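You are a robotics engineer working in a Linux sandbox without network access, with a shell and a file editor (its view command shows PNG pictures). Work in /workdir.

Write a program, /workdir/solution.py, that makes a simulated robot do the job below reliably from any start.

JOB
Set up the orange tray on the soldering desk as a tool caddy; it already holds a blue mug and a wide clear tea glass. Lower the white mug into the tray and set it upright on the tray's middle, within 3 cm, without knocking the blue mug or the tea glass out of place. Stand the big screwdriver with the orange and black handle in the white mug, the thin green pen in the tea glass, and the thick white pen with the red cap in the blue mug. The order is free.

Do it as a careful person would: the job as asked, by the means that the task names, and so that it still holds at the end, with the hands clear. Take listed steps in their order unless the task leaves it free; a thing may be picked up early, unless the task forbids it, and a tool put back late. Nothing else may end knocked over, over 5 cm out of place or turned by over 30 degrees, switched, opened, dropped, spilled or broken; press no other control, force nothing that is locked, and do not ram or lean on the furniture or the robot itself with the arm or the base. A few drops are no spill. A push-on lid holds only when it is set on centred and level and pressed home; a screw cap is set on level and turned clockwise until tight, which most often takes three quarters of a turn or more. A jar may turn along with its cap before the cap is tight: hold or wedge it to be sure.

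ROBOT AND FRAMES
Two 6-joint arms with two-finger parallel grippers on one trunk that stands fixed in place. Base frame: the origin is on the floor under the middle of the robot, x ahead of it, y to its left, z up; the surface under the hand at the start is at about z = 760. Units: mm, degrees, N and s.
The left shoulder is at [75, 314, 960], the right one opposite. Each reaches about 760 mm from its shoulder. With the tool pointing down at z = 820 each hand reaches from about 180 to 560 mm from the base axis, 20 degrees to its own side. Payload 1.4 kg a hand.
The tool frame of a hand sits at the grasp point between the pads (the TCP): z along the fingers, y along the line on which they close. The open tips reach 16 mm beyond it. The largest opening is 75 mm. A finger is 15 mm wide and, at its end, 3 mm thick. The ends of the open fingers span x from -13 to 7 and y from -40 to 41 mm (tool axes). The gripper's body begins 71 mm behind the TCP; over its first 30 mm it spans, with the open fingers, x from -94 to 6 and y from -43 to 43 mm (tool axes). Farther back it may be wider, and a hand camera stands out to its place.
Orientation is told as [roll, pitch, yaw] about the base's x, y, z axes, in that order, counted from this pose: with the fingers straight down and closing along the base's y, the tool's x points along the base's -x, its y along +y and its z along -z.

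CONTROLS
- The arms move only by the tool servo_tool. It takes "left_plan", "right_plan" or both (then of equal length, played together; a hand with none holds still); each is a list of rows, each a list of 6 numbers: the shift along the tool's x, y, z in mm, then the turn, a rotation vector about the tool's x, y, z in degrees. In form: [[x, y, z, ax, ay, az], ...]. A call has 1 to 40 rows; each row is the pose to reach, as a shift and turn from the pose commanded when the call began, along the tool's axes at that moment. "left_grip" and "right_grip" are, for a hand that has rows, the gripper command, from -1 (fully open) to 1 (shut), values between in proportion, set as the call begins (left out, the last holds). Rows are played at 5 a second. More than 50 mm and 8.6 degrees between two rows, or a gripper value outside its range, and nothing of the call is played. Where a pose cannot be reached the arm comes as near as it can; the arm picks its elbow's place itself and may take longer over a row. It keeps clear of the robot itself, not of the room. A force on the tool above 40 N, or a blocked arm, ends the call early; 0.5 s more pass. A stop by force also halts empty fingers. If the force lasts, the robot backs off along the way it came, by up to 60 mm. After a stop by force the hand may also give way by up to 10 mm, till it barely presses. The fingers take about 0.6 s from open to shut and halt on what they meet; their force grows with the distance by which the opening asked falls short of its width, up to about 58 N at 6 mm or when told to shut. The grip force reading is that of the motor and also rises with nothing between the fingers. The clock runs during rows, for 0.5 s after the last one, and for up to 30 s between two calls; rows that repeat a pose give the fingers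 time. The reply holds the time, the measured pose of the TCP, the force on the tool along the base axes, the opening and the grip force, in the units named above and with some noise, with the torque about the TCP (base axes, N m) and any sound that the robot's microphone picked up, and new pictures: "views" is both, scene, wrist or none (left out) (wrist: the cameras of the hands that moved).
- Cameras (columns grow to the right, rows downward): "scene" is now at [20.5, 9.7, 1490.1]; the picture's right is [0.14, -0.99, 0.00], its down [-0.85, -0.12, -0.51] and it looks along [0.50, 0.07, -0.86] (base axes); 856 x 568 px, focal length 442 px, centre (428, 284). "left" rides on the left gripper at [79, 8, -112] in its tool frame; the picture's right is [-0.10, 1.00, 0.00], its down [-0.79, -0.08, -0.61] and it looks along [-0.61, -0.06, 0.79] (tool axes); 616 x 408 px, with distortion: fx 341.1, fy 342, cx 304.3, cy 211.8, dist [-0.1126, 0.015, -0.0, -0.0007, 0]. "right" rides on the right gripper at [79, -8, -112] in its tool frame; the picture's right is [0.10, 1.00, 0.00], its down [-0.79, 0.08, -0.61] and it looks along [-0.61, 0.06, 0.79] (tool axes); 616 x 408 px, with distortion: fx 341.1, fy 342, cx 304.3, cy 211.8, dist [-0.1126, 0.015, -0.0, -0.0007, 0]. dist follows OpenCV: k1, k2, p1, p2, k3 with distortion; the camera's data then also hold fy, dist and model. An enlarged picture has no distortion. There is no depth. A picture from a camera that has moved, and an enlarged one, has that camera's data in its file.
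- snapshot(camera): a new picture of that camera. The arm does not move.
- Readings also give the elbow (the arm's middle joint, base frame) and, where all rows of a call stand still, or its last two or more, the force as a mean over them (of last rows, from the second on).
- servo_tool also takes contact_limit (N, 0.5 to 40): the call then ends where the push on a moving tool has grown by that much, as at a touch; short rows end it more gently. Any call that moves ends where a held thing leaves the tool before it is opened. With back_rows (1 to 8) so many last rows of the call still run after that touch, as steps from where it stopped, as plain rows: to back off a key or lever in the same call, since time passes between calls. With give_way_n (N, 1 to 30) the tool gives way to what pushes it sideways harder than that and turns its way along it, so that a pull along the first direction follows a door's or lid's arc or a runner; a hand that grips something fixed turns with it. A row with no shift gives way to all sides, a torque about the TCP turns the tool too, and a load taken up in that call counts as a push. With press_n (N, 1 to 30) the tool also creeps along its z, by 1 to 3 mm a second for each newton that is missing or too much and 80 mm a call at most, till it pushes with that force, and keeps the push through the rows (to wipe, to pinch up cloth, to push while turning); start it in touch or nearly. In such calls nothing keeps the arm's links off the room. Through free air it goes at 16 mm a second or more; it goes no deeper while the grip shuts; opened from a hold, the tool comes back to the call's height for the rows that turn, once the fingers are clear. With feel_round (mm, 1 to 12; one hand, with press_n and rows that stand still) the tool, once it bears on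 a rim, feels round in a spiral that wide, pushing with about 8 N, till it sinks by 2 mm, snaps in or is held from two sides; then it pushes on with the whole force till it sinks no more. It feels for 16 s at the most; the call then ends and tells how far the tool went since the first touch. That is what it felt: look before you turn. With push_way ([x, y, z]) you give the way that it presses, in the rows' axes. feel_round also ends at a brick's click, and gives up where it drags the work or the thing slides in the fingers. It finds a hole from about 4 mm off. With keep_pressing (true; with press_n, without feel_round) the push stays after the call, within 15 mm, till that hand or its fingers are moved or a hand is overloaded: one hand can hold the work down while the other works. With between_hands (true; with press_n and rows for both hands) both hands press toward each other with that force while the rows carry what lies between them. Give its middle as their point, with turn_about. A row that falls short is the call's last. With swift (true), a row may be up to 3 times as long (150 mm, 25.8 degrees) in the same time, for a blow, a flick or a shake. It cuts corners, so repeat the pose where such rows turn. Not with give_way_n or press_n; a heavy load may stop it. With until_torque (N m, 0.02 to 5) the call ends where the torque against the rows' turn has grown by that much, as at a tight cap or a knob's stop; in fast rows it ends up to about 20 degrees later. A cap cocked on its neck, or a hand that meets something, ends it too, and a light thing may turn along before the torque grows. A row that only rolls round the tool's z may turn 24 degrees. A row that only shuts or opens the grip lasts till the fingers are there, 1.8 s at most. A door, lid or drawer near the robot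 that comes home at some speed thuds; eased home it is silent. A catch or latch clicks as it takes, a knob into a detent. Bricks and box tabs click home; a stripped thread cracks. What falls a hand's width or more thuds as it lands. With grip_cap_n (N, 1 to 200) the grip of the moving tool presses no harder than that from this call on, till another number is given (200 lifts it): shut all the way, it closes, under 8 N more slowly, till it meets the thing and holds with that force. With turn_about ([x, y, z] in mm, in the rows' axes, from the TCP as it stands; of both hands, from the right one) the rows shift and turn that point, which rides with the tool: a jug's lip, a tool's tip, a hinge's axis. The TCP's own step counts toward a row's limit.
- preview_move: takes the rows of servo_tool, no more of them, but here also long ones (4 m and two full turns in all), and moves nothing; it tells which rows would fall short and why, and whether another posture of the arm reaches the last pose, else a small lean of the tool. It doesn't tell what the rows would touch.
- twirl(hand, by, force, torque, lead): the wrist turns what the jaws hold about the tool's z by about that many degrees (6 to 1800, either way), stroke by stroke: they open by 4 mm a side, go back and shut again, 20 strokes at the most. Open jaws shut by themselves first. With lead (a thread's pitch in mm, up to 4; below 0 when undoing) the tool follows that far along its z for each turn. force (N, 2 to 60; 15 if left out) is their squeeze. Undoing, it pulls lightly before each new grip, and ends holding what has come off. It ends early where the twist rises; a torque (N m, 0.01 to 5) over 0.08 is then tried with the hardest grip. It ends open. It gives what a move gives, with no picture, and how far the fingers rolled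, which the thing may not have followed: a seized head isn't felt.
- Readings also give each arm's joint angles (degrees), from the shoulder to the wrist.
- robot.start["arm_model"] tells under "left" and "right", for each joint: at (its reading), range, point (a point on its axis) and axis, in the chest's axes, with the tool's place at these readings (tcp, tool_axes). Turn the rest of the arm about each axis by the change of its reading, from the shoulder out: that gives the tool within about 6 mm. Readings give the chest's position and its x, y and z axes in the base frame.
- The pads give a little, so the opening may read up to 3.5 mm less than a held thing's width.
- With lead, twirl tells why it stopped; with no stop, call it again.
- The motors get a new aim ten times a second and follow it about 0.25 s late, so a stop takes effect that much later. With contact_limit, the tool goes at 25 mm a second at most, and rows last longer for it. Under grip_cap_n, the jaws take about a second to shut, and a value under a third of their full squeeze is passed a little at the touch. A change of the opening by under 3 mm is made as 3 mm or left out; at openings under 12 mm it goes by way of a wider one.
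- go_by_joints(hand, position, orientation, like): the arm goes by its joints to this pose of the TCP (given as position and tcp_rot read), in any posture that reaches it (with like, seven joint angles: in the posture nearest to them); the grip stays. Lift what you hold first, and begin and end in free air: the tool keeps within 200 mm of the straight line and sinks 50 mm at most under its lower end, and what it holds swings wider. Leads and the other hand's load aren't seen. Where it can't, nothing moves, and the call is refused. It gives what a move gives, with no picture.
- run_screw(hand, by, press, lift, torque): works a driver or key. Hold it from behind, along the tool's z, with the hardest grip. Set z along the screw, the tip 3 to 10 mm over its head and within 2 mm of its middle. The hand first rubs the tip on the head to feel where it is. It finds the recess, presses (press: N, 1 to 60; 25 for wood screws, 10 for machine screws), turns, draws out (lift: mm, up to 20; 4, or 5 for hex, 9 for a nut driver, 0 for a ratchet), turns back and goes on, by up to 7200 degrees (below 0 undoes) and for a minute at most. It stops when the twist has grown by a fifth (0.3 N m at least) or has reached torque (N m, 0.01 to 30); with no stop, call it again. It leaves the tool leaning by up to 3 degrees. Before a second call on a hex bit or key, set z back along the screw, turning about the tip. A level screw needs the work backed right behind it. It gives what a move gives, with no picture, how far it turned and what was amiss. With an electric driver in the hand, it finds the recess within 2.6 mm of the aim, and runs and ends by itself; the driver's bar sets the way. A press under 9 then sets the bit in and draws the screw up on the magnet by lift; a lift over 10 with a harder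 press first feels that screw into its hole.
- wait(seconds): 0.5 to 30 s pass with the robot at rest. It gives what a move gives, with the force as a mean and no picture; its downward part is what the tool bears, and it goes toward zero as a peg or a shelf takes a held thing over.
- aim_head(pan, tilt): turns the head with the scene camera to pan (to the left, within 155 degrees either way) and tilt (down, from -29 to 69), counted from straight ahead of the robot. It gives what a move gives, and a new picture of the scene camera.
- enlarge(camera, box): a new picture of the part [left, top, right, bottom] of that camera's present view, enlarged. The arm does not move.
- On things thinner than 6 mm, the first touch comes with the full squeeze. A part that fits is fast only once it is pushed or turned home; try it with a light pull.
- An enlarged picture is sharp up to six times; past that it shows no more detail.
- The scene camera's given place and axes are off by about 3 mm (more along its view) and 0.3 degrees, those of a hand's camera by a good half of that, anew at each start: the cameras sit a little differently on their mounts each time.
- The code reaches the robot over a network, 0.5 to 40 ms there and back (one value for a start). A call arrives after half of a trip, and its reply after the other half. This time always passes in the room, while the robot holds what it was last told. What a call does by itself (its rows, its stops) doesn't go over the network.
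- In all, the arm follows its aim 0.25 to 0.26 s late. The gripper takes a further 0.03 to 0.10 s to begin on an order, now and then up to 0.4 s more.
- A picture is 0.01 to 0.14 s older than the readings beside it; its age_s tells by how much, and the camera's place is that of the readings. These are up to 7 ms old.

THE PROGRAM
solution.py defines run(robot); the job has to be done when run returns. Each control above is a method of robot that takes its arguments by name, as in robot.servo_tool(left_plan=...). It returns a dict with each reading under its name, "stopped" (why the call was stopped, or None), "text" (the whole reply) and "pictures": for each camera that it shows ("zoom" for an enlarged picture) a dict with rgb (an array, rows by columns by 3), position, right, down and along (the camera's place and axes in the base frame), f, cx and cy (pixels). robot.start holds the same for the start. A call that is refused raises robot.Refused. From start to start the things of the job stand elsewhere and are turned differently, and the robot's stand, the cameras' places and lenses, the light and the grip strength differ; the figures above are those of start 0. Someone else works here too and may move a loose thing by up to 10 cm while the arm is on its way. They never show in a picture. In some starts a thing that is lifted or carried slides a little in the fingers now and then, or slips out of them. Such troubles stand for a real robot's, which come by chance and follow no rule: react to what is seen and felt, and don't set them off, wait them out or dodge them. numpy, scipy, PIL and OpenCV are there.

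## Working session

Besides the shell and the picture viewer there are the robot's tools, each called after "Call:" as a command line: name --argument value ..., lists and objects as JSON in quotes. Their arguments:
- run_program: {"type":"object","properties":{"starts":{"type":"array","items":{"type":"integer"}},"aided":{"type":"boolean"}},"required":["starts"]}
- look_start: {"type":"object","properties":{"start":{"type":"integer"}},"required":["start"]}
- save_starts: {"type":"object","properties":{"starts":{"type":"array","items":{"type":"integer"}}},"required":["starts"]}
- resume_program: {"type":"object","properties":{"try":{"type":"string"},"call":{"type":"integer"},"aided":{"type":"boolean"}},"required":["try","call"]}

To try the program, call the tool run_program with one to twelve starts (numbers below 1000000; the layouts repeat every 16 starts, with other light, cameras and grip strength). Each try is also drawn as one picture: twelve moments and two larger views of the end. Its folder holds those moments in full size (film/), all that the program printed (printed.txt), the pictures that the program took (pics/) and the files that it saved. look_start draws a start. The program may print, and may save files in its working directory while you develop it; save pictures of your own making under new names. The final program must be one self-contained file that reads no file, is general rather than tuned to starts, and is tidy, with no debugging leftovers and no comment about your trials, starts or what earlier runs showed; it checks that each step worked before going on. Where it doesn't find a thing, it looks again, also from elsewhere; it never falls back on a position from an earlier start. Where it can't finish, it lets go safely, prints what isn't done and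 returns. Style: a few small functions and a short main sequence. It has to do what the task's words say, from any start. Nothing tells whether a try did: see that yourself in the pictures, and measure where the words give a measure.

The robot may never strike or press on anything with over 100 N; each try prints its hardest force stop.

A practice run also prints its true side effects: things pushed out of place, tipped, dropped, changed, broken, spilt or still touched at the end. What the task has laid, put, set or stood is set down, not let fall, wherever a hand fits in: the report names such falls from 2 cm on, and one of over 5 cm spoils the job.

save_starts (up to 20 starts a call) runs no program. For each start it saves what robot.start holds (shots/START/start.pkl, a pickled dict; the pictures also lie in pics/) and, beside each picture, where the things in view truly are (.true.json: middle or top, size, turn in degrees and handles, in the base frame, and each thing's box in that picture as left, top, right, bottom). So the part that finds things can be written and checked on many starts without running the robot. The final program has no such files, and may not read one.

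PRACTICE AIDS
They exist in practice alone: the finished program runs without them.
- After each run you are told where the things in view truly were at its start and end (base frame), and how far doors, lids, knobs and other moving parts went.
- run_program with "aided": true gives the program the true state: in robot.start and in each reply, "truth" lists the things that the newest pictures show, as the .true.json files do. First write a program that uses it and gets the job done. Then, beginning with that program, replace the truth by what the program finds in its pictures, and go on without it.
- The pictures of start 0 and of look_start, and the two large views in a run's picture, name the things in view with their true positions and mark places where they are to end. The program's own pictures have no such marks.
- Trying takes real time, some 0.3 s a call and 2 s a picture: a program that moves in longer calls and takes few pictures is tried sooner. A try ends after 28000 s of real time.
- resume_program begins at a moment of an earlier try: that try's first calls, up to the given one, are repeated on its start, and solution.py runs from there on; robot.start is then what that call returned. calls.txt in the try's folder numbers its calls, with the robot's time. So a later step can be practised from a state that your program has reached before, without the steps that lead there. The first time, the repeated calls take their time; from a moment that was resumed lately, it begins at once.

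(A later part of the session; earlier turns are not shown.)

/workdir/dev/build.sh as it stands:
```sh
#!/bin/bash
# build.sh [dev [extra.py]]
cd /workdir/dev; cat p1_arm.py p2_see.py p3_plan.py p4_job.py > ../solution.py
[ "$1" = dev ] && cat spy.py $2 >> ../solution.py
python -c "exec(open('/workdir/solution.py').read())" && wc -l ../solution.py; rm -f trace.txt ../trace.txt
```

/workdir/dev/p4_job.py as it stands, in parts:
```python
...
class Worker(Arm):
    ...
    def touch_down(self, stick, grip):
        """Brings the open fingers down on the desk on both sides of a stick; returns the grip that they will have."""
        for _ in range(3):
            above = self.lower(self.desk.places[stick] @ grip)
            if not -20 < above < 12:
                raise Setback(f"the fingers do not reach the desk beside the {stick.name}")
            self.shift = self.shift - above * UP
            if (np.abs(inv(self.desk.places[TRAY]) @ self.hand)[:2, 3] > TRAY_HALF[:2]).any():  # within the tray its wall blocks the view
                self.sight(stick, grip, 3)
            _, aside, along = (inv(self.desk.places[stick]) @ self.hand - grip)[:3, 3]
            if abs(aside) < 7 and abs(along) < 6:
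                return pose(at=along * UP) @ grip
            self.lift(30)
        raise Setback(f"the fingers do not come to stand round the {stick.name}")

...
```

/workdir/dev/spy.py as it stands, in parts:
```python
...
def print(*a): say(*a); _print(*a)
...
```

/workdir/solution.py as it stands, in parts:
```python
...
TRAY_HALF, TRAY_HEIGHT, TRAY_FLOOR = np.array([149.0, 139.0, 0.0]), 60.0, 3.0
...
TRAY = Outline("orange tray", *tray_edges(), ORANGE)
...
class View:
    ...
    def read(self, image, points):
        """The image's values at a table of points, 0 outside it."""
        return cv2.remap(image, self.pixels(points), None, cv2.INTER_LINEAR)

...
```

```bash
cd /workdir/dev; export OPENBLAS_NUM_THREADS=1; python - <<'E'
def sub(f,a,b):
    s=open(f).read(); assert s.count(a)==1,(f,a,s.count(a)); open(f,'w').write(s.replace(a,b))
sub('p4_job.py','''            if (np.abs(inv(self.desk.places[TRAY]) @ self.hand)[:2, 3] > TRAY_HALF[:2]).any():  # within the tray its wall blocks the view
''','''            in_tray = (np.abs(inv(self.desk.places[TRAY]) @ self.hand)[:2, 3] < TRAY_HALF[:2]).all()
            if not in_tray:  # there the wall would block the camera's view
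''')
E
./build.sh; mkdir -p old7; cp p?_*.py old7/; rm -rf cur; python -m pyflakes ../solution.py 2>&1 | head; grep -n "open(\|pickle\|truth\|DEV\|start [0-9]" ../solution.py; sed -n '/^HEAD_STARTS/,/def survey/p' ../solution.py
```

```text
996 ../solution.py
python3.13: No module named pyflakes
HEAD_STARTS = {"plain": 0, "leaning": -0.08, "stowed": 0.15}  # leaning is rare, and little shows of a stick in its cup


class Desk:
    """Where the things are."""

    def __init__(self, robot):
        self.robot, self.scene, self.front = robot, None, 0
        self.places, self.clutter = {}, np.zeros((0, 3))
        self.stowed = {}  # the poses of the sticks that were seen in their cups
        self.offered, self.laid_anew = set(), set()  # things that were carried to their goal, and to a free place
        self.failed_grips, self.doubted = [], []  # grips that led nowhere, and poses at which nothing was gripped

    def room(self, without):
        return Room(self.clutter, {shape: place for shape, place in self.places.items() if shape is not without})

    def zoom(self, centre, half):
        u, v = self.scene.pixels(np.array([centre]))[0]
        size = half * self.scene.picture["f"] / norm(centre - self.scene.eye)
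        rows, columns = self.scene.clear.shape
        box = np.clip([u - 1.5 * size, v - size, u + 1.5 * size, v + size], 0, (columns, rows) * 2)
        return View(self.robot.enlarge(camera="scene", box=box.astype(int).tolist())["pictures"]["zoom"])

    def locate(self, shape, view, centre):
        """Yields each posture that a thing may have, with its pose in a picture or None.  A stick lies round the centre,
        leans on the tray's rim if it has fallen, or is stowed in its cup if it was brought there."""
        cups = {cup: self.places[cup] for cup in CUPS.values() if cup in self.places and cup is not shape}
        if shape is GLASS:
            yield "plain", find_glass(view, self.places[TRAY])
        elif shape not in CUPS:
            yield "plain", find_mug(view, shape, centre, (170, 210), cups.values())
        else:
            for mug in cups.keys() - {GLASS}:
                view.hide_wall(cups[mug])
            yield "plain", find_lying(view, shape, centre, (280, 230))
            if shape in dict(self.failed_grips):
                yield "leaning", find_leaning(view, shape, self.places[TRAY])
            if shape in self.offered and CUPS[shape] in cups and norm(cups[CUPS[shape]][:3, 3] - centre) < 200:
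                yield "stowed", find_standing(view, shape, cups[CUPS[shape]])

    def look_for(self, shape, looks):
        """Notes where the pictures show a thing best.  A pose at which the fingers did not get hold of it counts less."""
        doubt = lambda place: 0.15 * sum(norm(to_row(inv(each) @ place)) < 10 for each in self.doubted)
        fits = [(view.score(shape, place[None])[0] + HEAD_STARTS[posture] - doubt(place), posture, place)
                for view, centre in looks for posture, place in self.locate(shape, view, centre) if place is not None]
        if fits:
            _, posture, self.places[shape] = max(fits, key=lambda fit: fit[0])
            self.stowed.pop(shape, None)
            if posture == "stowed":
                self.stowed[shape] = self.places[shape]

    def survey(self):
```

Call:
run_program --starts '[57,58,60,61,62,63,64,65]'

```text
start 57: the program ran to its end; ended at 337 s after 151 calls; force stops 0; side effects: none; picture: runs/036_start57/film.png
truly, at the start (base frame, mm): mug middle [506.0, 298.0, 807.0], turned 0.0 degrees; dispatch tray top [495.0, 51.0, 763.0], turned -90.0 degrees; pen middle [434.0, -195.0, 765.0], turned -92.0 degrees; tea glass middle [504.0, -48.0, 809.0], turned -90.0 degrees; cross screwdriver middle [543.0, -293.0, 775.0], turned 95.0 degrees; flux pen middle [390.0, -238.0, 767.0], turned -89.0 degrees; mug middle [513.0, 148.0, 810.0], turned 0.0 degrees; cracked ballast board middle [450.0, -500.0, 772.0], turned -90.0 degrees; desk spares drawer middle [488.0, -550.0, 659.0], slid to 0.0 (shut 0.0, open 312.0); white projector lens shutter middle [742.0, -396.0, 815.0], slid to 0.0 (shut 0.0, open 66.0); brass wool pot middle [645.0, 400.0, 769.0], turned -90.0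 degrees; soldering iron power switch middle [650.0, 710.0, 788.0], turned to -7.0 degrees (shut -7.0, open 7.0); dispatch tray middle [495.0, 51.0, 790.0], turned -90.0 degrees; iron cord switch middle [650.0, 710.0, 772.0], turned -90.0 degrees; white projector focus dial middle [800.0, -390.0, 868.0], turned to 0.0 degrees (shut 0.0, open 120.0); solder spool reel middle [645.0, 275.0, 800.0], turned to 0.0 degrees (shut 0.0, open 360.0)
truly, at the end (base frame, mm): mug middle [502.0, 40.0, 810.0], turned -39.0 degrees; pen middle [506.0, -35.0, 832.0], turned 77.0 degrees; tea glass middle [504.0, -48.0, 809.0], turned -90.0 degrees; cross screwdriver middle [505.0, 79.0, 864.0], turned -125.0 degrees; flux pen middle [499.0, 153.0, 834.0], turned -39.0 degrees; mug middle [513.0, 148.0, 810.0], turned 0.0 degrees; new lamp module middle [450.0, -650.0, 790.0], turned -90.0 degrees; cracked ballast board middle [450.0, -500.0, 772.0], turned -90.0 degrees; desk spares drawer middle [488.0, -550.0, 659.0], slid to 0.0 (shut 0.0, open 312.0)
truly, parts that move: desk spares drawer slides from 0 (shut) to 312 (open) mm: 0 at the start, 0 to 0 on the way, 0 at the end; white projector lens shutter slides from 0 (shut) to 66 (open) mm: 0 at the start, 0 to 0 on the way, 0 at the end; soldering iron power switch turns from -7 (shut) to 7 (open) degrees: -7 at the start, -7 to -7 on the way, -7 at the end; white projector focus dial turns from 0 (shut) to 120 (open) degrees: 0 at the start, 0 to 0 on the way, 0 at the end; solder spool reel turns from 0 (shut) to 360 (open) degrees: 0 at the start, 0 to 0 on the way, 0 at the end; white projector lamp cover turns from 0 (shut) to 105 (open) degrees: -0 at the start, -0 to -0 on the way, -0 at the end; air conditioner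 remote battery lid turns from 0 (shut) to 105 (open) degrees: -0 at the start, -0 to -0 on the way, -0 at the end; air conditioner remote down button slides from 0 (shut) to 3 (open) mm: -0 at the start, -0 to -0 on the way, -0 at the end
Setback: stopped in row 12 (right hand): the held thing left the tool; the commanded pose is now the measured one
Not in place: nothing

start 58: the program ran to its end; ended at 854 s after 338 calls; force stops 0; side effects: none; picture: runs/036_start58/film.png
truly, at the start (base frame, mm): mug middle [476.0, 296.0, 807.0], turned 0.0 degrees; dispatch tray top [545.0, 1.0, 763.0], turned -90.0 degrees; pen middle [488.0, -386.0, 765.0], turned -150.0 degrees; tea glass middle [554.0, -98.0, 809.0], turned -90.0 degrees; cross screwdriver middle [633.0, -364.0, 775.0], turned -107.0 degrees; flux pen middle [495.0, -272.0, 767.0], turned -118.0 degrees; mug middle [563.0, 98.0, 810.0], turned 0.0 degrees; cracked ballast board middle [500.0, -550.0, 772.0], turned -90.0 degrees; solder spool reel middle [695.0, 225.0, 800.0], turned to 0.0 degrees (shut 0.0, open 360.0); brass wool pot middle [695.0, 350.0, 769.0], turned -90.0 degrees; solder spool middle [695.0, 235.0, 790.0], turned -90.0 degrees; dispatch tray middle [545.0, 1.0, 790.0], turned -90.0 degrees; desk spares drawer middle [538.0, -600.0, 659.0], slid to 0.0 (shut 0.0, open 312.0); white projector lens shutter middle [792.0, -446.0, 815.0], slid to 0.0 (shut 0.0, open 66.0); pry stick middle [794.0, 146.0, 763.0], turned -75.0 degrees; air conditioner remote battery lid middle [716.0, 0.0, 793.0], turned to -0.0 degrees (shut 0.0, open 105.0)
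truly, at the end (base frame, mm): mug middle [554.0, -7.0, 810.0], turned -28.0 degrees; pen middle [558.0, -88.0, 832.0], turned -116.0 degrees; tea glass middle [554.0, -98.0, 809.0], turned -90.0 degrees; cross screwdriver middle [721.0, 64.0, 820.0], turned -14.0 degrees; flux pen middle [562.0, 112.0, 834.0], turned 52.0 degrees; mug middle [563.0, 98.0, 810.0], turned 0.0 degrees; cracked ballast board middle [500.0, -550.0, 772.0], turned -90.0 degrees; new lamp module middle [500.0, -700.0, 790.0], turned -90.0 degrees
truly, parts that move: solder spool reel turns from 0 (shut) to 360 (open) degrees: 0 at the start, 0 to 0 on the way, 0 at the end; desk spares drawer slides from 0 (shut) to 312 (open) mm: 0 at the start, 0 to 0 on the way, 0 at the end; white projector lens shutter slides from 0 (shut) to 66 (open) mm: 0 at the start, 0 to 0 on the way, 0 at the end; air conditioner remote battery lid turns from 0 (shut) to 105 (open) degrees: -0 at the start, -0 to -0 on the way, -0 at the end; air conditioner remote down button slides from 0 (shut) to 3 (open) mm: -0 at the start, -0 to -0 on the way, -0 at the end; shutter key fob down button slides from 0 (shut) to 3 (open) mm: -0 at the start, -0 to -0 on the way, -0 at the end; air conditioner remote up button slides from 0 (shut) to 3 (open) mm: -0 at the start, -0 to -0 on the way, -0 at the end; air conditioner remote power button slides from 0 (shut) to 3 (open) mm: -0 at the start, -0 to -0 on the way, -0 at the end
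Setback: stopped in row 4 (right hand): the held thing left the tool; the commanded pose is now the measured one
Setback: stopped in row 28 (right hand): the held thing left the tool; the commanded pose is now the measured one
Setback: the screwdriver is nowhere to be seen
Setback: the screwdriver is nowhere to be seen
Setback: the screwdriver is nowhere to be seen
Setback: the screwdriver is nowhere to be seen
Setback: the screwdriver is nowhere to be seen
Setback: the screwdriver is nowhere to be seen
Not in place: screwdriver

start 60: the program ran to its end; ended at 296 s after 127 calls; force stops 0; side effects: none; picture: runs/036_start60/film.png
truly, at the start (base frame, mm): mug middle [495.0, 458.0, 807.0], turned 0.0 degrees; dispatch tray top [495.0, 101.0, 763.0], turned -90.0 degrees; pen middle [570.0, -104.0, 765.0], turned -9.0 degrees; tea glass middle [504.0, 2.0, 809.0], turned -90.0 degrees; cross screwdriver middle [516.0, -306.0, 775.0], turned 155.0 degrees; flux pen middle [390.0, -130.0, 767.0], turned 136.0 degrees; mug middle [513.0, 198.0, 810.0], turned 0.0 degrees; cracked ballast board middle [450.0, -450.0, 772.0], turned -90.0 degrees; rechargeable cell middle [630.0, -390.0, 785.0], turned -90.0 degrees; desk spares drawer middle [488.0, -500.0, 659.0], slid to 0.0 (shut 0.0, open 312.0); new lamp module middle [450.0, -600.0, 790.0], turned -90.0 degrees; white projector lens shutter middle [742.0, -346.0, 815.0], slid to 0.0 (shut 0.0, open 66.0); brass wool pot middle [645.0, 450.0, 769.0], turned -90.0 degrees; black meter probe middle [735.0, -450.0, 767.0], turned 0.0 degrees; white projector focus dial middle [800.0, -340.0, 868.0], turned to 0.0 degrees (shut 0.0, open 120.0); soldering iron power switch middle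 [650.0, 760.0, 788.0], turned to -7.0 degrees (shut -7.0, open 7.0)
truly, at the end (base frame, mm): mug middle [490.0, 89.0, 810.0], turned -141.0 degrees; dispatch tray top [495.0, 101.0, 763.0], turned -90.0 degrees; pen middle [506.0, 14.0, 832.0], turned -84.0 degrees; tea glass middle [504.0, 2.0, 809.0], turned -90.0 degrees; cross screwdriver middle [528.0, 123.0, 864.0], turned -135.0 degrees; flux pen middle [504.0, 204.0, 834.0], turned -162.0 degrees; mug middle [513.0, 198.0, 810.0], turned 0.0 degrees; new lamp module middle [450.0, -600.0, 790.0], turned -90.0 degrees; cracked ballast board middle [450.0, -450.0, 772.0], turned -90.0 degrees; desk spares drawer middle [488.0, -500.0, 659.0], slid to 0.0 (shut 0.0, open 312.0)
truly, parts that move: desk spares drawer slides from 0 (shut) to 312 (open) mm: 0 at the start, 0 to 0 on the way, 0 at the end; white projector lens shutter slides from 0 (shut) to 66 (open) mm: 0 at the start, 0 to 0 on the way, 0 at the end; white projector focus dial turns from 0 (shut) to 120 (open) degrees: 0 at the start, 0 to 0 on the way, 0 at the end; soldering iron power switch turns from -7 (shut) to 7 (open) degrees: -7 at the start, -7 to -7 on the way, -7 at the end; air conditioner remote battery lid turns from 0 (shut) to 105 (open) degrees: -0 at the start, -0 to -0 on the way, -0 at the end; solder spool reel turns from 0 (shut) to 360 (open) degrees: 0 at the start, 0 to 0 on the way, 0 at the end; air conditioner remote down button slides from 0 (shut) to 3 (open) mm: -0 at the start, -0 to -0 on the way, -0 at the end; shutter key fob down button slides from 0 (shut) to 3 (open) mm: -0 at the start, -0 to -0 on the way, -0 at the end
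Not in place: nothing

start 61: the program ran to its end; ended at 345 s after 155 calls; force stops 0; side effects: none; picture: runs/036_start61/film.png
truly, at the start (base frame, mm): mug middle [467.0, 282.0, 807.0], turned 0.0 degrees; dispatch tray top [445.0, 51.0, 763.0], turned -90.0 degrees; pen middle [441.0, -255.0, 765.0], turned 88.0 degrees; tea glass middle [454.0, -48.0, 809.0], turned -90.0 degrees; cross screwdriver middle [505.0, -220.0, 775.0], turned 84.0 degrees; flux pen middle [340.0, -313.0, 767.0], turned 78.0 degrees; mug middle [463.0, 148.0, 810.0], turned 0.0 degrees; solder spool reel middle [595.0, 275.0, 800.0], turned to 0.0 degrees (shut 0.0, open 360.0); solder spool middle [595.0, 285.0, 790.0], turned -90.0 degrees; cracked ballast board middle [400.0, -500.0, 772.0], turned -90.0 degrees; brass wool pot middle [595.0, 400.0, 769.0], turned -90.0 degrees; flat rechargeable cell middle [590.0, -480.0, 785.0], turned -90.0 degrees; dispatch tray middle [445.0, 51.0, 790.0], turned -90.0 degrees; white projector lens shutter middle [692.0, -396.0, 815.0], slid to 0.0 (shut 0.0, open 66.0); pry stick middle [694.0, 196.0, 763.0], turned -75.0 degrees; desk spares drawer middle [438.0, -550.0, 659.0], slid to 0.0 (shut 0.0, open 312.0)
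truly, at the end (base frame, mm): mug middle [450.0, 40.0, 810.0], turned -36.0 degrees; dispatch tray top [445.0, 51.0, 763.0], turned -90.0 degrees; pen middle [458.0, -37.0, 832.0], turned -95.0 degrees; tea glass middle [454.0, -48.0, 809.0], turned -90.0 degrees; cross screwdriver middle [460.0, 72.0, 864.0], turned -132.0 degrees; flux pen middle [451.0, 154.0, 834.0], turned 17.0 degrees; mug middle [463.0, 148.0, 810.0], turned 0.0 degrees; new lamp module middle [400.0, -650.0, 790.0], turned -90.0 degrees; cracked ballast board middle [400.0, -500.0, 772.0], turned -90.0 degrees; desk spares drawer middle [438.0, -550.0, 659.0], slid to 0.0 (shut 0.0, open 312.0); flat rechargeable cell middle [590.0, -480.0, 785.0], turned -90.0 degrees; rechargeable cell middle [580.0, -440.0, 785.0], turned -90.0 degrees
truly, parts that move: solder spool reel turns from 0 (shut) to 360 (open) degrees: 0 at the start, 0 to 0 on the way, 0 at the end; white projector lens shutter slides from 0 (shut) to 66 (open) mm: 0 at the start, 0 to 0 on the way, 0 at the end; desk spares drawer slides from 0 (shut) to 312 (open) mm: 0 at the start, 0 to 0 on the way, 0 at the end; white projector focus dial turns from 0 (shut) to 120 (open) degrees: 0 at the start, 0 to 0 on the way, 0 at the end; multimeter range dial turns from 0 (shut) to 120 (open) degrees: 0 at the start, 0 to 0 on the way, 0 at the end; white projector lamp cover turns from 0 (shut) to 105 (open) degrees: -0 at the start, -0 to -0 on the way, -0 at the end; air conditioner remote battery lid turns from 0 (shut) to 105 (open) degrees: -0 at the start, -0 to -0 on the way, -0 at the end; air conditioner remote down button slides from 0 (shut) to 3 (open) mm: -0 at the start, -0 to -0 on the way, -0 at the end
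Setback: the fingers do not come to stand round the green pen
Not in place: nothing

start 62: the program ran to its end; ended at 288 s after 129 calls; force stops 0; side effects: none; picture: runs/036_start62/film.png
truly, at the start (base frame, mm): mug middle [396.0, 204.0, 807.0], turned 0.0 degrees; dispatch tray top [495.0, 1.0, 763.0], turned -90.0 degrees; pen middle [488.0, -254.0, 765.0], turned 95.0 degrees; tea glass middle [504.0, -98.0, 809.0], turned -90.0 degrees; cross screwdriver middle [598.0, -308.0, 775.0], turned 52.0 degrees; flux pen middle [411.0, -382.0, 767.0], turned -28.0 degrees; mug middle [513.0, 98.0, 810.0], turned 0.0 degrees; solder spool reel middle [645.0, 225.0, 800.0], turned to 0.0 degrees (shut 0.0, open 360.0); brass wool pot middle [645.0, 350.0, 769.0], turned -90.0 degrees; solder spool middle [645.0, 235.0, 790.0], turned -90.0 degrees; cracked ballast board middle [450.0, -550.0, 772.0], turned -90.0 degrees; dispatch tray middle [495.0, 1.0, 790.0], turned -90.0 degrees; flat rechargeable cell middle [640.0, -530.0, 785.0], turned -90.0 degrees; white projector lens shutter middle [742.0, -446.0, 815.0], slid to 0.0 (shut 0.0, open 66.0); desk spares drawer middle [488.0, -600.0, 659.0], slid to 0.0 (shut 0.0, open 312.0); pry stick middle [744.0, 146.0, 763.0], turned -75.0 degrees
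truly, at the end (base frame, mm): mug middle [502.0, 6.0, 810.0], turned 25.0 degrees; pen middle [496.0, -88.0, 832.0], turned -79.0 degrees; tea glass middle [504.0, -98.0, 809.0], turned -90.0 degrees; cross screwdriver middle [518.0, 4.0, 863.0], turned -177.0 degrees; flux pen middle [512.0, 108.0, 833.0], turned 34.0 degrees; mug middle [513.0, 98.0, 810.0], turned 0.0 degrees; cracked ballast board middle [450.0, -550.0, 772.0], turned -90.0 degrees; new lamp module middle [450.0, -700.0, 790.0], turned -90.0 degrees; desk spares drawer middle [488.0, -600.0, 659.0], slid to 0.0 (shut 0.0, open 312.0)
truly, parts that move: solder spool reel turns from 0 (shut) to 360 (open) degrees: 0 at the start, 0 to 0 on the way, 0 at the end; white projector lens shutter slides from 0 (shut) to 66 (open) mm: 0 at the start, 0 to 0 on the way, 0 at the end; desk spares drawer slides from 0 (shut) to 312 (open) mm: 0 at the start, 0 to 0 on the way, 0 at the end; air conditioner remote battery lid turns from 0 (shut) to 105 (open) degrees: -0 at the start, -0 to -0 on the way, -0 at the end; white projector lamp cover turns from 0 (shut) to 105 (open) degrees: -0 at the start, -0 to -0 on the way, -0 at the end; white projector focus dial turns from 0 (shut) to 120 (open) degrees: 0 at the start, 0 to 0 on the way, 0 at the end; air conditioner remote down button slides from 0 (shut) to 3 (open) mm: -0 at the start, -0 to -0 on the way, -0 at the end; air conditioner remote up button slides from 0 (shut) to 3 (open) mm: -0 at the start, -0 to -0 on the way, -0 at the end
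Not in place: nothing

start 63: the program ran to its end; ended at 315 s after 139 calls; force stops 0; side effects: none; picture: runs/036_start63/film.png
truly, at the start (base frame, mm): mug middle [422.0, 219.0, 807.0], turned 0.0 degrees; dispatch tray top [495.0, 1.0, 763.0], turned -90.0 degrees; pen middle [485.0, -301.0, 765.0], turned -104.0 degrees; tea glass middle [504.0, -98.0, 809.0], turned -90.0 degrees; cross screwdriver middle [584.0, -359.0, 775.0], turned -99.0 degrees; flux pen middle [399.0, -232.0, 767.0], turned -108.0 degrees; mug middle [513.0, 98.0, 810.0], turned 0.0 degrees; solder spool reel middle [645.0, 225.0, 800.0], turned to 0.0 degrees (shut 0.0, open 360.0); brass wool pot middle [645.0, 350.0, 769.0], turned -90.0 degrees; cracked ballast board middle [450.0, -550.0, 772.0], turned -90.0 degrees; solder spool middle [645.0, 235.0, 790.0], turned -90.0 degrees; rechargeable cell middle [630.0, -490.0, 785.0], turned -90.0 degrees; dispatch tray middle [495.0, 1.0, 790.0], turned -90.0 degrees; flat rechargeable cell middle [640.0, -530.0, 785.0], turned -90.0 degrees; white projector lens shutter middle [742.0, -446.0, 815.0], slid to 0.0 (shut 0.0, open 66.0); desk spares drawer middle [488.0, -600.0, 659.0], slid to 0.0 (shut 0.0, open 312.0)
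truly, at the end (base frame, mm): mug middle [499.0, -8.0, 810.0], turned -30.0 degrees; pen middle [516.0, -92.0, 832.0], turned 32.0 degrees; tea glass middle [504.0, -98.0, 809.0], turned -90.0 degrees; cross screwdriver middle [506.0, 24.0, 864.0], turned -129.0 degrees; flux pen middle [506.0, 108.0, 834.0], turned 18.0 degrees; mug middle [513.0, 98.0, 810.0], turned 0.0 degrees; cracked ballast board middle [450.0, -550.0, 772.0], turned -90.0 degrees; new lamp module middle [450.0, -700.0, 790.0], turned -90.0 degrees; desk spares drawer middle [488.0, -600.0, 659.0], slid to 0.0 (shut 0.0, open 312.0)
truly, parts that move: solder spool reel turns from 0 (shut) to 360 (open) degrees: 0 at the start, 0 to 0 on the way, 0 at the end; white projector lens shutter slides from 0 (shut) to 66 (open) mm: 0 at the start, 0 to 0 on the way, 0 at the end; desk spares drawer slides from 0 (shut) to 312 (open) mm: 0 at the start, 0 to 0 on the way, 0 at the end; air conditioner remote battery lid turns from 0 (shut) to 105 (open) degrees: -0 at the start, -0 to -0 on the way, -0 at the end; white projector lamp cover turns from 0 (shut) to 105 (open) degrees: -0 at the start, -0 to -0 on the way, -0 at the end; air conditioner remote down button slides from 0 (shut) to 3 (open) mm: -0 at the start, -0 to -0 on the way, -0 at the end; air conditioner remote up button slides from 0 (shut) to 3 (open) mm: -0 at the start, -0 to -0 on the way, -0 at the end; air conditioner remote power button slides from 0 (shut) to 3 (open) mm: -0 at the start, -0 to -0 on the way, -0 at the end
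Setback: the white mug is no longer where it was
Not in place: nothing

start 64: the program ran to its end; ended at 459 s after 203 calls; force stops 0; side effects: none; picture: runs/036_start64/film.png
truly, at the start (base frame, mm): mug middle [496.0, 386.0, 807.0], turned 0.0 degrees; dispatch tray top [495.0, 101.0, 763.0], turned -90.0 degrees; pen middle [467.0, -289.0, 765.0], turned 130.0 degrees; tea glass middle [504.0, 2.0, 809.0], turned -90.0 degrees; cross screwdriver middle [581.0, -108.0, 775.0], turned -5.0 degrees; flux pen middle [384.0, -132.0, 767.0], turned -54.0 degrees; mug middle [513.0, 198.0, 810.0], turned 0.0 degrees; cracked ballast board middle [450.0, -450.0, 772.0], turned -90.0 degrees; rechargeable cell middle [630.0, -390.0, 785.0], turned -90.0 degrees; desk spares drawer middle [488.0, -500.0, 659.0], slid to 0.0 (shut 0.0, open 312.0); new lamp module middle [450.0, -600.0, 790.0], turned -90.0 degrees; white projector lens shutter middle [742.0, -346.0, 815.0], slid to 0.0 (shut 0.0, open 66.0); brass wool pot middle [645.0, 450.0, 769.0], turned -90.0 degrees; white projector focus dial middle [800.0, -340.0, 868.0], turned to 0.0 degrees (shut 0.0, open 120.0); soldering iron power switch middle [650.0, 760.0, 788.0], turned to -7.0 degrees (shut -7.0, open 7.0); iron cord switch middle [650.0, 760.0, 772.0], turned -90.0 degrees
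truly, at the end (base frame, mm): mug middle [494.0, 86.0, 810.0], turned -54.0 degrees; pen middle [497.0, 14.0, 831.0], turned -87.0 degrees; tea glass middle [504.0, 2.0, 809.0], turned -90.0 degrees; cross screwdriver middle [512.0, 114.0, 864.0], turned -147.0 degrees; flux pen middle [502.0, 205.0, 834.0], turned 17.0 degrees; mug middle [513.0, 198.0, 810.0], turned 0.0 degrees; new lamp module middle [450.0, -600.0, 790.0], turned -90.0 degrees; cracked ballast board middle [450.0, -450.0, 772.0], turned -90.0 degrees; desk spares drawer middle [488.0, -500.0, 659.0], slid to 0.0 (shut 0.0, open 312.0)
truly, parts that move: desk spares drawer slides from 0 (shut) to 312 (open) mm: 0 at the start, 0 to 0 on the way, 0 at the end; white projector lens shutter slides from 0 (shut) to 66 (open) mm: 0 at the start, 0 to 0 on the way, 0 at the end; white projector focus dial turns from 0 (shut) to 120 (open) degrees: 0 at the start, 0 to 0 on the way, 0 at the end; soldering iron power switch turns from -7 (shut) to 7 (open) degrees: -7 at the start, -7 to -7 on the way, -7 at the end; white projector lamp cover turns from 0 (shut) to 105 (open) degrees: -0 at the start, -0 to -0 on the way, -0 at the end; air conditioner remote battery lid turns from 0 (shut) to 105 (open) degrees: -0 at the start, -0 to -0 on the way, -0 at the end; solder spool reel turns from 0 (shut) to 360 (open) degrees: 0 at the start, 0 to 0 on the way, 0 at the end; air conditioner remote down button slides from 0 (shut) to 3 (open) mm: -0 at the start, -0 to -0 on the way, -0 at the end
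Setback: the fingers do not come to stand round the white pen
Setback: stopped in row 9 (right hand): the held thing left the tool; the commanded pose is now the measured one
Not in place: nothing

start 65: the program ran to its end; ended at 388 s after 170 calls; force stops 0; side effects: none; picture: runs/036_start65/film.png
truly, at the start (base frame, mm): mug middle [467.0, 335.0, 807.0], turned 0.0 degrees; dispatch tray top [545.0, 1.0, 763.0], turned -90.0 degrees; pen middle [456.0, -200.0, 765.0], turned 147.0 degrees; tea glass middle [554.0, -98.0, 809.0], turned -90.0 degrees; cross screwdriver middle [638.0, -306.0, 775.0], turned -74.0 degrees; flux pen middle [459.0, -358.0, 767.0], turned -64.0 degrees; mug middle [563.0, 98.0, 810.0], turned 0.0 degrees; cracked ballast board middle [500.0, -550.0, 772.0], turned -90.0 degrees; solder spool reel middle [695.0, 225.0, 800.0], turned to 0.0 degrees (shut 0.0, open 360.0); brass wool pot middle [695.0, 350.0, 769.0], turned -90.0 degrees; solder spool middle [695.0, 235.0, 790.0], turned -90.0 degrees; dispatch tray middle [545.0, 1.0, 790.0], turned -90.0 degrees; flat rechargeable cell middle [690.0, -530.0, 785.0], turned -90.0 degrees; desk spares drawer middle [538.0, -600.0, 659.0], slid to 0.0 (shut 0.0, open 312.0); white projector lens shutter middle [792.0, -446.0, 815.0], slid to 0.0 (shut 0.0, open 66.0); pry stick middle [794.0, 146.0, 763.0], turned -75.0 degrees
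truly, at the end (base frame, mm): mug middle [553.0, -9.0, 810.0], turned -33.0 degrees; pen middle [560.0, -89.0, 832.0], turned -118.0 degrees; tea glass middle [554.0, -98.0, 809.0], turned -90.0 degrees; cross screwdriver middle [549.0, 36.0, 859.0], turned -100.0 degrees; flux pen middle [553.0, 102.0, 834.0], turned -163.0 degrees; mug middle [563.0, 98.0, 810.0], turned 0.0 degrees; cracked ballast board middle [500.0, -550.0, 772.0], turned -90.0 degrees; new lamp module middle [500.0, -700.0, 790.0], turned -90.0 degrees
truly, parts that move: solder spool reel turns from 0 (shut) to 360 (open) degrees: 0 at the start, 0 to 0 on the way, 0 at the end; desk spares drawer slides from 0 (shut) to 312 (open) mm: 0 at the start, 0 to 0 on the way, 0 at the end; white projector lens shutter slides from 0 (shut) to 66 (open) mm: 0 at the start, 0 to 0 on the way, 0 at the end; air conditioner remote battery lid turns from 0 (shut) to 105 (open) degrees: -0 at the start, -0 to -0 on the way, -0 at the end; air conditioner remote down button slides from 0 (shut) to 3 (open) mm: -0 at the start, -0 to -0 on the way, -0 at the end; shutter key fob down button slides from 0 (shut) to 3 (open) mm: -0 at the start, -0 to -0 on the way, -0 at the end; air conditioner remote up button slides from 0 (shut) to 3 (open) mm: -0 at the start, -0 to -0 on the way, -0 at the end; air conditioner remote power button slides from 0 (shut) to 3 (open) mm: -0 at the start, -0 to -0 on the way, -0 at the end
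Setback: the screwdriver is no longer where it was
Not in place: nothing
```

```bash
cd /workdir; ls runs/036_start58/pics | grep png | tr '\n' ' '; grep -n "" runs/036_start58/calls.txt | sed -n '125,175p' | cut -d: -f2 | tr '\n' ';'
```

```text
000_left.png 000_right.png 000_scene.png 007_scene.png 008_zoom.png 009_zoom.png 010_zoom.png 013_left.png 017_left.png 020_left.png 028_left.png 029_zoom.png 032_left.png 033_zoom.png 047_scene.png 048_zoom.png 049_zoom.png 050_zoom.png 053_right.png 057_right.png 060_right.png 065_right.png 069_right.png 070_zoom.png 073_right.png 074_zoom.png 087_scene.png 088_zoom.png 089_zoom.png 090_zoom.png 094_right.png 096_right.png 101_right.png 104_right.png 105_zoom.png 108_right.png 109_zoom.png 122_scene.png 123_zoom.png 124_zoom.png 125_zoom.png 129_right.png 131_right.png 135_right.png 139_right.png 140_zoom.png 144_scene.png 145_zoom.png 146_zoom.png 147_zoom.png 151_right.png 153_right.png 157_right.png 161_right.png 162_zoom.png 165_right.png 166_zoom.png 177_scene.png 178_zoom.png 179_zoom.png 180_zoom.png 183_right.png 186_right.png 191_right.png 194_right.png 195_zoom.png 199_scene.png 200_zoom.png 201_zoom.png 202_zoom.png 205_right.png 210_left.png 214_right.png 219_left.png 223_right.png 228_left.png 230_scene.png 231_zoom.png 232_zoom.png 233_zoom.png 236_right.png 241_left.png 245_right.png 249_left.png 254_right.png 258_left.png 260_scene.png 261_zoom.png 262_zoom.png 263_zoom.png 266_right.png 270_left.png 275_right.png 279_left.png 283_right.png 288_left.png 290_scene.png 291_zoom.png 292_zoom.png 293_zoom.png 296_right.png 300_left.png 305_right.png 309_left.png 313_right.png 318_left.png 320_scene.png 321_zoom.png 322_zoom.png 323_zoom.png 326_right.png 330_left.png 335_right.png 339_left.png 343_right.png 347_left.png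 349_scene.png 350_zoom.png 351_zoom.png 352_zoom.png 355_right.png 359_left.png 364_right.png 368_left.png 372_right.png 376_left.png 378_scene.png 379_zoom.png 380_zoom.png 381_zoom.png 125 291.4 s servo_tool;126 292.1 s servo_tool;127 295.2 s servo_tool;128 297.5 s servo_tool;129 299.8 s servo_tool;130 300.6 s servo_tool;131 302.9 s servo_tool;132 305.2 s servo_tool;133 305.9 s servo_tool;134 306.0 s enlarge;135 315.8 s servo_tool;136 318.3 s servo_tool;137 319.1 s servo_tool;138 319.1 s enlarge;139 321.4 s servo_tool;140 324.3 s servo_tool;141 326.6 s servo_tool;142 329.0 s servo_tool;143 330.1 s servo_tool;144 333.5 s servo_tool;145 336.6 s servo_tool;146 344.4 s servo_tool;147 345.4 s aim_head;148 346.2 s enlarge;149 346.2 s enlarge;150 346.4 s enlarge;151 354.2 s servo_tool;152 358.4 s servo_tool;153 359.1 s servo_tool;154 361.0 s servo_tool;155 361.8 s servo_tool;156 362.5 s servo_tool;157 365.4 s servo_tool;158 367.7 s servo_tool;159 370.0 s servo_tool;160 370.8 s servo_tool;161 373.1 s servo_tool;162 375.4 s servo_tool;163 376.1 s servo_tool;164 376.2 s enlarge;165 383.9 s servo_tool;166 391.8 s servo_tool;167 392.8 s aim_head;168 393.4 s enlarge;169 393.5 s enlarge;170 393.6 s enlarge;171 401.6 s servo_tool;172 407.7 s servo_tool;173 408.5 s servo_tool;174 415.7 s servo_tool;175 417.2 s servo_tool;
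```

View /workdir/runs/036_start58/film.png

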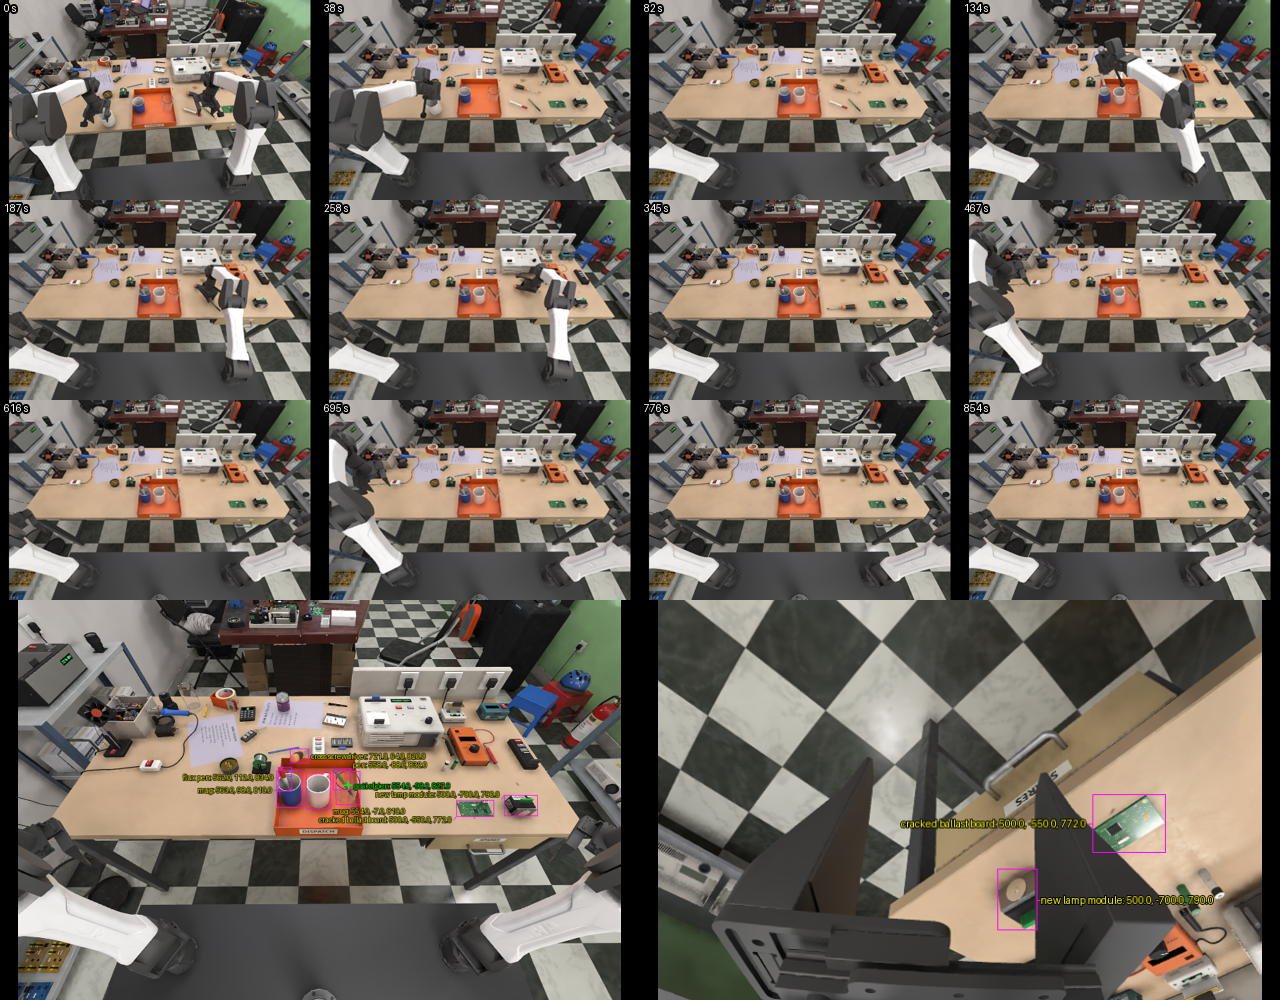

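```bash
cd /workdir/dev; cat t22.py; OPENBLAS_NUM_THREADS=1 python t22.py 2>&1 | cut -c1-200 | tail -40; grep -H "left the tool" ../runs/0{28,29,30,36}*/printed.txt | cut -c1-80
```

```text
import pickle, glob, numpy as np
for f in sorted(glob.glob('../runs/0[12]*_start*/log.pkl')):
    try: L = pickle.load(open(f,'rb'))[0]
    except Exception as e: continue
    if not isinstance(L, list): continue
    last = {}
    for i, e in enumerate(L):
        if len(e) != 3: break
        k, a, r = e
        for s in ('left','right'):
            if a.get(s+'_grip') == 1: last[s] = np.array(r[s+'_position'])
            if r.get('stopped') and 'left the tool' in r['stopped'] and s + ' hand' in r['stopped']:
                print(f.split('/')[2], i, s, (np.array(r[s+'_position']) - last[s]).round(), r['stopped'][:18], len(a[s+'_plan']))
015_start2 101 right [ 6.  1. 54.] stopped in row 9 ( 9
015_start2 133 right [ 7.  2. 54.] stopped in row 9 ( 9
015_start4 100 right [ 23.  56. 206.] stopped in row 15  40
017_start2 143 right [20. 23. 83.] stopped in row 7 ( 34
017_start2 160 right [ 8. -0. 40.] stopped in row 8 ( 9
018_start11 21 left [-9. -6. 83.] stopped in row 15  18
019_start12 54 right [ 65.  53. 174.] stopped in row 10  34
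021_start18 142 right [-46.  -9.  66.] stopped in row 14  28
021_start18 162 right [  8.  10. 114.] stopped in row 8 ( 34
021_start22 112 right [ 26.  50. 107.] stopped in row 8 ( 34
022_start23 49 right [ 7. -2. 47.] stopped in row 9 ( 9
025_start4 165 right [15.  6. 69.] stopped in row 4 ( 40
025_start8 122 right [ 5.  3. 40.] stopped in row 8 ( 9
025_start8 225 right [ 47.  44. 116.] stopped in row 9 ( 38
026_start11 155 right [13.  2. 80.] stopped in row 5 ( 13
026_start2 429 right [18. 29. 91.] stopped in row 6 ( 26
026_start4 221 right [ 2. -3. 45.] stopped in row 9 ( 9
029_start48 48 right [-1. -0. 34.] stopped in row 7 ( 9
../runs/028_start48/printed.txt:Setback: stopped in row 23 (right hand): the hel
../runs/029_start48/printed.txt:Setback: stopped in row 7 (right hand): the held
../runs/030_start11/printed.txt:Setback: stopped in row 8 (right hand): the held
../runs/036_start57/printed.txt:Setback: stopped in row 12 (right hand): the hel
../runs/036_start58/printed.txt:Setback: stopped in row 4 (right hand): the held
../runs/036_start58/printed.txt:Setback: stopped in row 28 (right hand): the hel
../runs/036_start64/printed.txt:Setback: stopped in row 9 (right hand): the held
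```

```bash
cd /workdir/dev; cat > t38.py <<'E'
import pickle, glob, numpy as np, re, collections
rows=[]
for f in sorted(glob.glob('../runs/0[123]*_start*/log.pkl')):
    try: L = pickle.load(open(f,'rb'))[0]
    except Exception as e: continue
    if not isinstance(L, list) or len(L[0])!=3 or int(f.split('/')[2][:3])<16: continue
    tr=open(f.replace('log.pkl','trace.txt')).read()
    takes=[(int(m[1]),m[2],m[3]) for m in re.finditer(r'\[(\d+) t\d+\] TAKE (.*?) (?:left|right).*?grip (.*)',tr)]
    for i,(k,a,r) in enumerate(L):
        for s in ('left','right'):
            if a.get(s+'_grip')==1 and r[s+'_width']>3:
                name,grip=[(t[1],t[2]) for t in takes if t[0]<=i][-1]; W=[r[s+'_width']]; out=None; F=[r[s+'_grasp_force']]
                for k2,a2,r2 in L[i+1:]:
                    if k2!='servo_tool': continue
                    if s+'_grip' in a2: break
                    W.append(r2[s+'_width']); F.append(r2[s+'_grasp_force'])
                    if r2.get('stopped') and 'left the tool' in r2['stopped']: out=(round(r2['t']-r['t'],1),r2['stopped'][11:17],len(a2[s+'_plan']),(np.array(r2[s+'_position'])-r[s+'_position']).round()); break
                rows.append((f.split('/')[2],name,grip,W,out,F))
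c=collections.Counter((r[1],r[4] is not None) for r in rows); print(sorted(c.items()))
for r in rows:
    if r[4]: print(r[0],r[1],r[2],r[3],r[5][0],r[4])
print()
by=collections.defaultdict(str)
for r in rows: by[r[0]]+=({'white mug':'m','screwdriver':'s','green pen':'g','white pen':'w'}[r[1]].upper() if r[4] else {'white mug':'m','screwdriver':'s','green pen':'g','white pen':'w'}[r[1]])
print(' '.join(f"{k.replace('_start',':')}={v}" for k,v in by.items()))
pickle.dump(rows,open('slips.pkl','wb'))
E
OPENBLAS_NUM_THREADS=1 python t38.py
```

```text
[(('green pen', False), 97), (('green pen', True), 3), (('screwdriver', False), 100), (('screwdriver', True), 9), (('white mug', False), 62), (('white mug', True), 1), (('white pen', False), 91), (('white pen', True), 3)]
017_start2 screwdriver [  7.  -1. 155.] [-98.  21.   0.] [33.3, 33.3, 33.3, 0.0] 57.1 (6.8, 'row 7 ', 34, array([20., 23., 83.]))
017_start2 screwdriver [  3.   0. 155.] [-100.   -7.    0.] [34.1, 0.0] 56.6 (2.5, 'row 8 ', 9, array([ 8., -0., 40.]))
018_start11 white mug [ -4. -36.  57.] [ 64.  -6. -77.] [12.8, 0.0] 58.2 (3.8, 'row 15', 18, array([-9., -6., 83.]))
019_start12 white pen [10.  0. 14.] [-95.   0.  31.] [13.8, 13.8, 13.8, 0.0] 50.0 (7.0, 'row 10', 34, array([ 65.,  53., 174.]))
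021_start18 screwdriver [  1.   0. 155.] [-95.   0. -31.] [32.4, 32.4, 32.4, 0.0] 56.4 (8.2, 'row 14', 28, array([-46.,  -9.,  66.]))
021_start18 screwdriver [  1.   0. 155.] [-99.   0. -10.] [32.7, 31.3, 31.3, 0.0] 57.0 (6.5, 'row 8 ', 34, array([  8.,  10., 114.]))
021_start22 screwdriver [  9.   3. 156.] [-96. -27. -10.] [32.2, 32.2, 32.2, 0.0] 55.6 (6.2, 'row 8 ', 34, array([ 26.,  50., 107.]))
022_start23 white pen [  9.  -0. 114.] [-98.   0. -21.] [16.7, 0.0] 60.0 (2.7, 'row 9 ', 9, array([ 7., -2., 47.]))
025_start4 green pen [12.  0. 27.] [-95.   0.  31.] [8.1, 8.1, 8.1, 0.0] 56.7 (5.4, 'row 4 ', 40, array([15.,  6., 69.]))
025_start8 green pen [ 12.  -0. 116.] [-99.   0. -10.] [10.4, 0.0] 54.0 (2.4, 'row 8 ', 9, array([ 5.,  3., 40.]))
025_start8 white pen [ 11.   1. 118.] [-86.  -6. -50.] [14.8, 14.8, 14.8, 0.0] 54.6 (6.7, 'row 9 ', 38, array([ 47.,  44., 116.]))
026_start11 green pen [ 13.  -1. 113.] [-98.   7. -21.] [10.5, 10.3, 10.3, 0.0] 58.0 (5.9, 'row 5 ', 13, array([13.,  2., 80.]))
026_start2 screwdriver [  7.   2. 156.] [-97. -21. -10.] [33.5, 33.5, 33.5, 0.0] 56.6 (6.1, 'row 6 ', 26, array([18., 29., 91.]))
026_start4 screwdriver [  1.  -0. 155.] [-95.   0. -31.] [32.2, 0.0] 56.9 (2.6, 'row 9 ', 9, array([ 2., -3., 45.]))
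029_start48 screwdriver [ 10.  -2. 154.] [-98.  21.   6.] [33.2, 0.0] 58.2 (2.2, 'row 7 ', 9, array([-1., -0., 34.]))
030_start11 screwdriver [ 10.  -2. 153.] [-97.  20.  16.] [33.4, 33.4, 33.4, 0.0] 57.9 (6.2, 'row 8 ', 30, array([ 33.,  31., 165.]))

016:0=mwgss 016:2=mw 016:3=mwgs 016:4=mwgs 017:2=mwgsSSs 017:5=mwgs 017:7=mwgs 017:8=mwgs 018:10=mwgs 018:11=Mmwwgs 018:12=mwgggsggg 018:9=mwgs 019:12=mWwgs 019:13=mwgs 019:14=mwgs 019:15=mwgs 020:16=mwgss 020:17=mwgs 020:19=mwgs 020:20=mwgs 021:18=mwggSSss 021:21=mwgs 021:22=mwgSs 021:33=mwgs 022:23=mWwgs 022:24=mwgs 022:25=mwgs 022:26=mwgs 022:28=mwgs 023:27=mwgs 023:29=mwgs 023:30=mwgs 023:31=mwgs 023:43=mwgs 024:32=mwgss 024:34=mwgss 024:35=mwgs 024:36=mwgs 024:37=mwgs 024:38=mwgs 024:39=mwgs 024:40=mwgs 025:13=mwwwggsswgssgs 025:3=mwwwgggsss 025:4=mwwwggGswg 025:7=mwwgggsssw 025:8=mwwwGggsWwg 025:9=mwgggsss 026:11=mwwwgGgswg 026:13=mwwgggss 026:14=mwwwgggswsss 026:2=mwwwgggssswgggsSs 026:4=mwwwgggsSssss 026:9=mwwwggsss 027:41=mwgs 027:42=mwgs 027:44=mwgs 027:45=mwgs 027:46=mwgs 027:47=mwgs 027:50=mwgss 027:51=mwgs 029:48=sSs 030:11=wgsS 031:11=s 032:14=ss 033:14=ss 035:9=gg
```

```bash
cd /workdir; for s in 61 64; do ls runs/036_start$s/pics | grep png | tr '\n' ' '; echo; done; grep -h "do not come to stand" runs/*/printed.txt | sort | uniq -c; grep -l "do not come to stand" runs/*/printed.txt
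```

```text
000_left.png 000_right.png 000_scene.png 007_scene.png 008_zoom.png 009_zoom.png 010_zoom.png 013_left.png 017_left.png 020_left.png 027_left.png 028_zoom.png 031_left.png 032_zoom.png 046_scene.png 047_zoom.png 048_zoom.png 049_zoom.png 052_right.png 056_right.png 058_right.png 063_right.png 067_right.png 068_zoom.png 071_right.png 072_zoom.png 085_scene.png 086_zoom.png 087_zoom.png 088_zoom.png 092_right.png 095_right.png 100_right.png 106_right.png 112_right.png 117_scene.png 118_zoom.png 119_zoom.png 120_zoom.png 124_right.png 126_right.png 130_right.png 134_right.png 135_zoom.png 139_right.png 140_zoom.png 150_scene.png 151_zoom.png 152_zoom.png 153_zoom.png 156_right.png 160_right.png 164_right.png 167_right.png 168_zoom.png 172_right.png 173_zoom.png 183_scene.png 184_zoom.png 185_zoom.png 186_zoom.png 
000_left.png 000_right.png 000_scene.png 007_scene.png 008_zoom.png 009_zoom.png 010_zoom.png 013_left.png 017_left.png 019_left.png 027_left.png 028_zoom.png 031_left.png 032_zoom.png 046_scene.png 047_zoom.png 048_zoom.png 049_zoom.png 052_right.png 056_right.png 058_right.png 063_right.png 070_right.png 076_right.png 081_scene.png 082_zoom.png 083_zoom.png 084_zoom.png 088_right.png 091_right.png 096_right.png 099_right.png 100_zoom.png 103_right.png 104_zoom.png 118_scene.png 119_zoom.png 120_zoom.png 121_zoom.png 124_right.png 128_right.png 132_right.png 136_right.png 137_zoom.png 139_right.png 140_zoom.png 151_scene.png 152_zoom.png 153_zoom.png 154_zoom.png 157_right.png 160_right.png 164_right.png 167_right.png 169_zoom.png 171_right.png 172_zoom.png 182_scene.png 183_zoom.png 184_zoom.png 185_zoom.png 188_right.png 190_right.png 195_right.png 200_scene.png 201_zoom.png 202_zoom.png 203_zoom.png 206_right.png 209_right.png 214_right.png 217_right.png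 218_zoom.png 220_right.png 221_zoom.png 234_scene.png 235_zoom.png 236_zoom.png 237_zoom.png 
      1 Setback: the fingers do not come to stand round the green pen
      1 Setback: the fingers do not come to stand round the white pen
runs/036_start61/printed.txt
runs/036_start64/printed.txt
```

```bash
cd /workdir; python - <<'E'
import cv2,numpy as np
n=[('61',x) for x in ('087_zoom','095_right','100_right','106_right','112_right','119_zoom','130_right')]+[('64',x) for x in ('048_zoom','058_right','063_right','070_right','076_right','083_zoom','096_right')]
ims=[]
for s,x in n:
    im=cv2.resize(cv2.imread(f'runs/036_start{s}/pics/{x}.png'),(462,306),interpolation=cv2.INTER_AREA); cv2.putText(im,s+' '+x,(4,20),0,.6,(0,255,255),2); ims.append(im)
ims.insert(7,ims[0]*0); ims.append(ims[0]*0)
cv2.imwrite('pics/a.png',np.vstack([np.hstack(ims[i:i+4]) for i in range(0,16,4)]))
E
```

```text
(no output)
```

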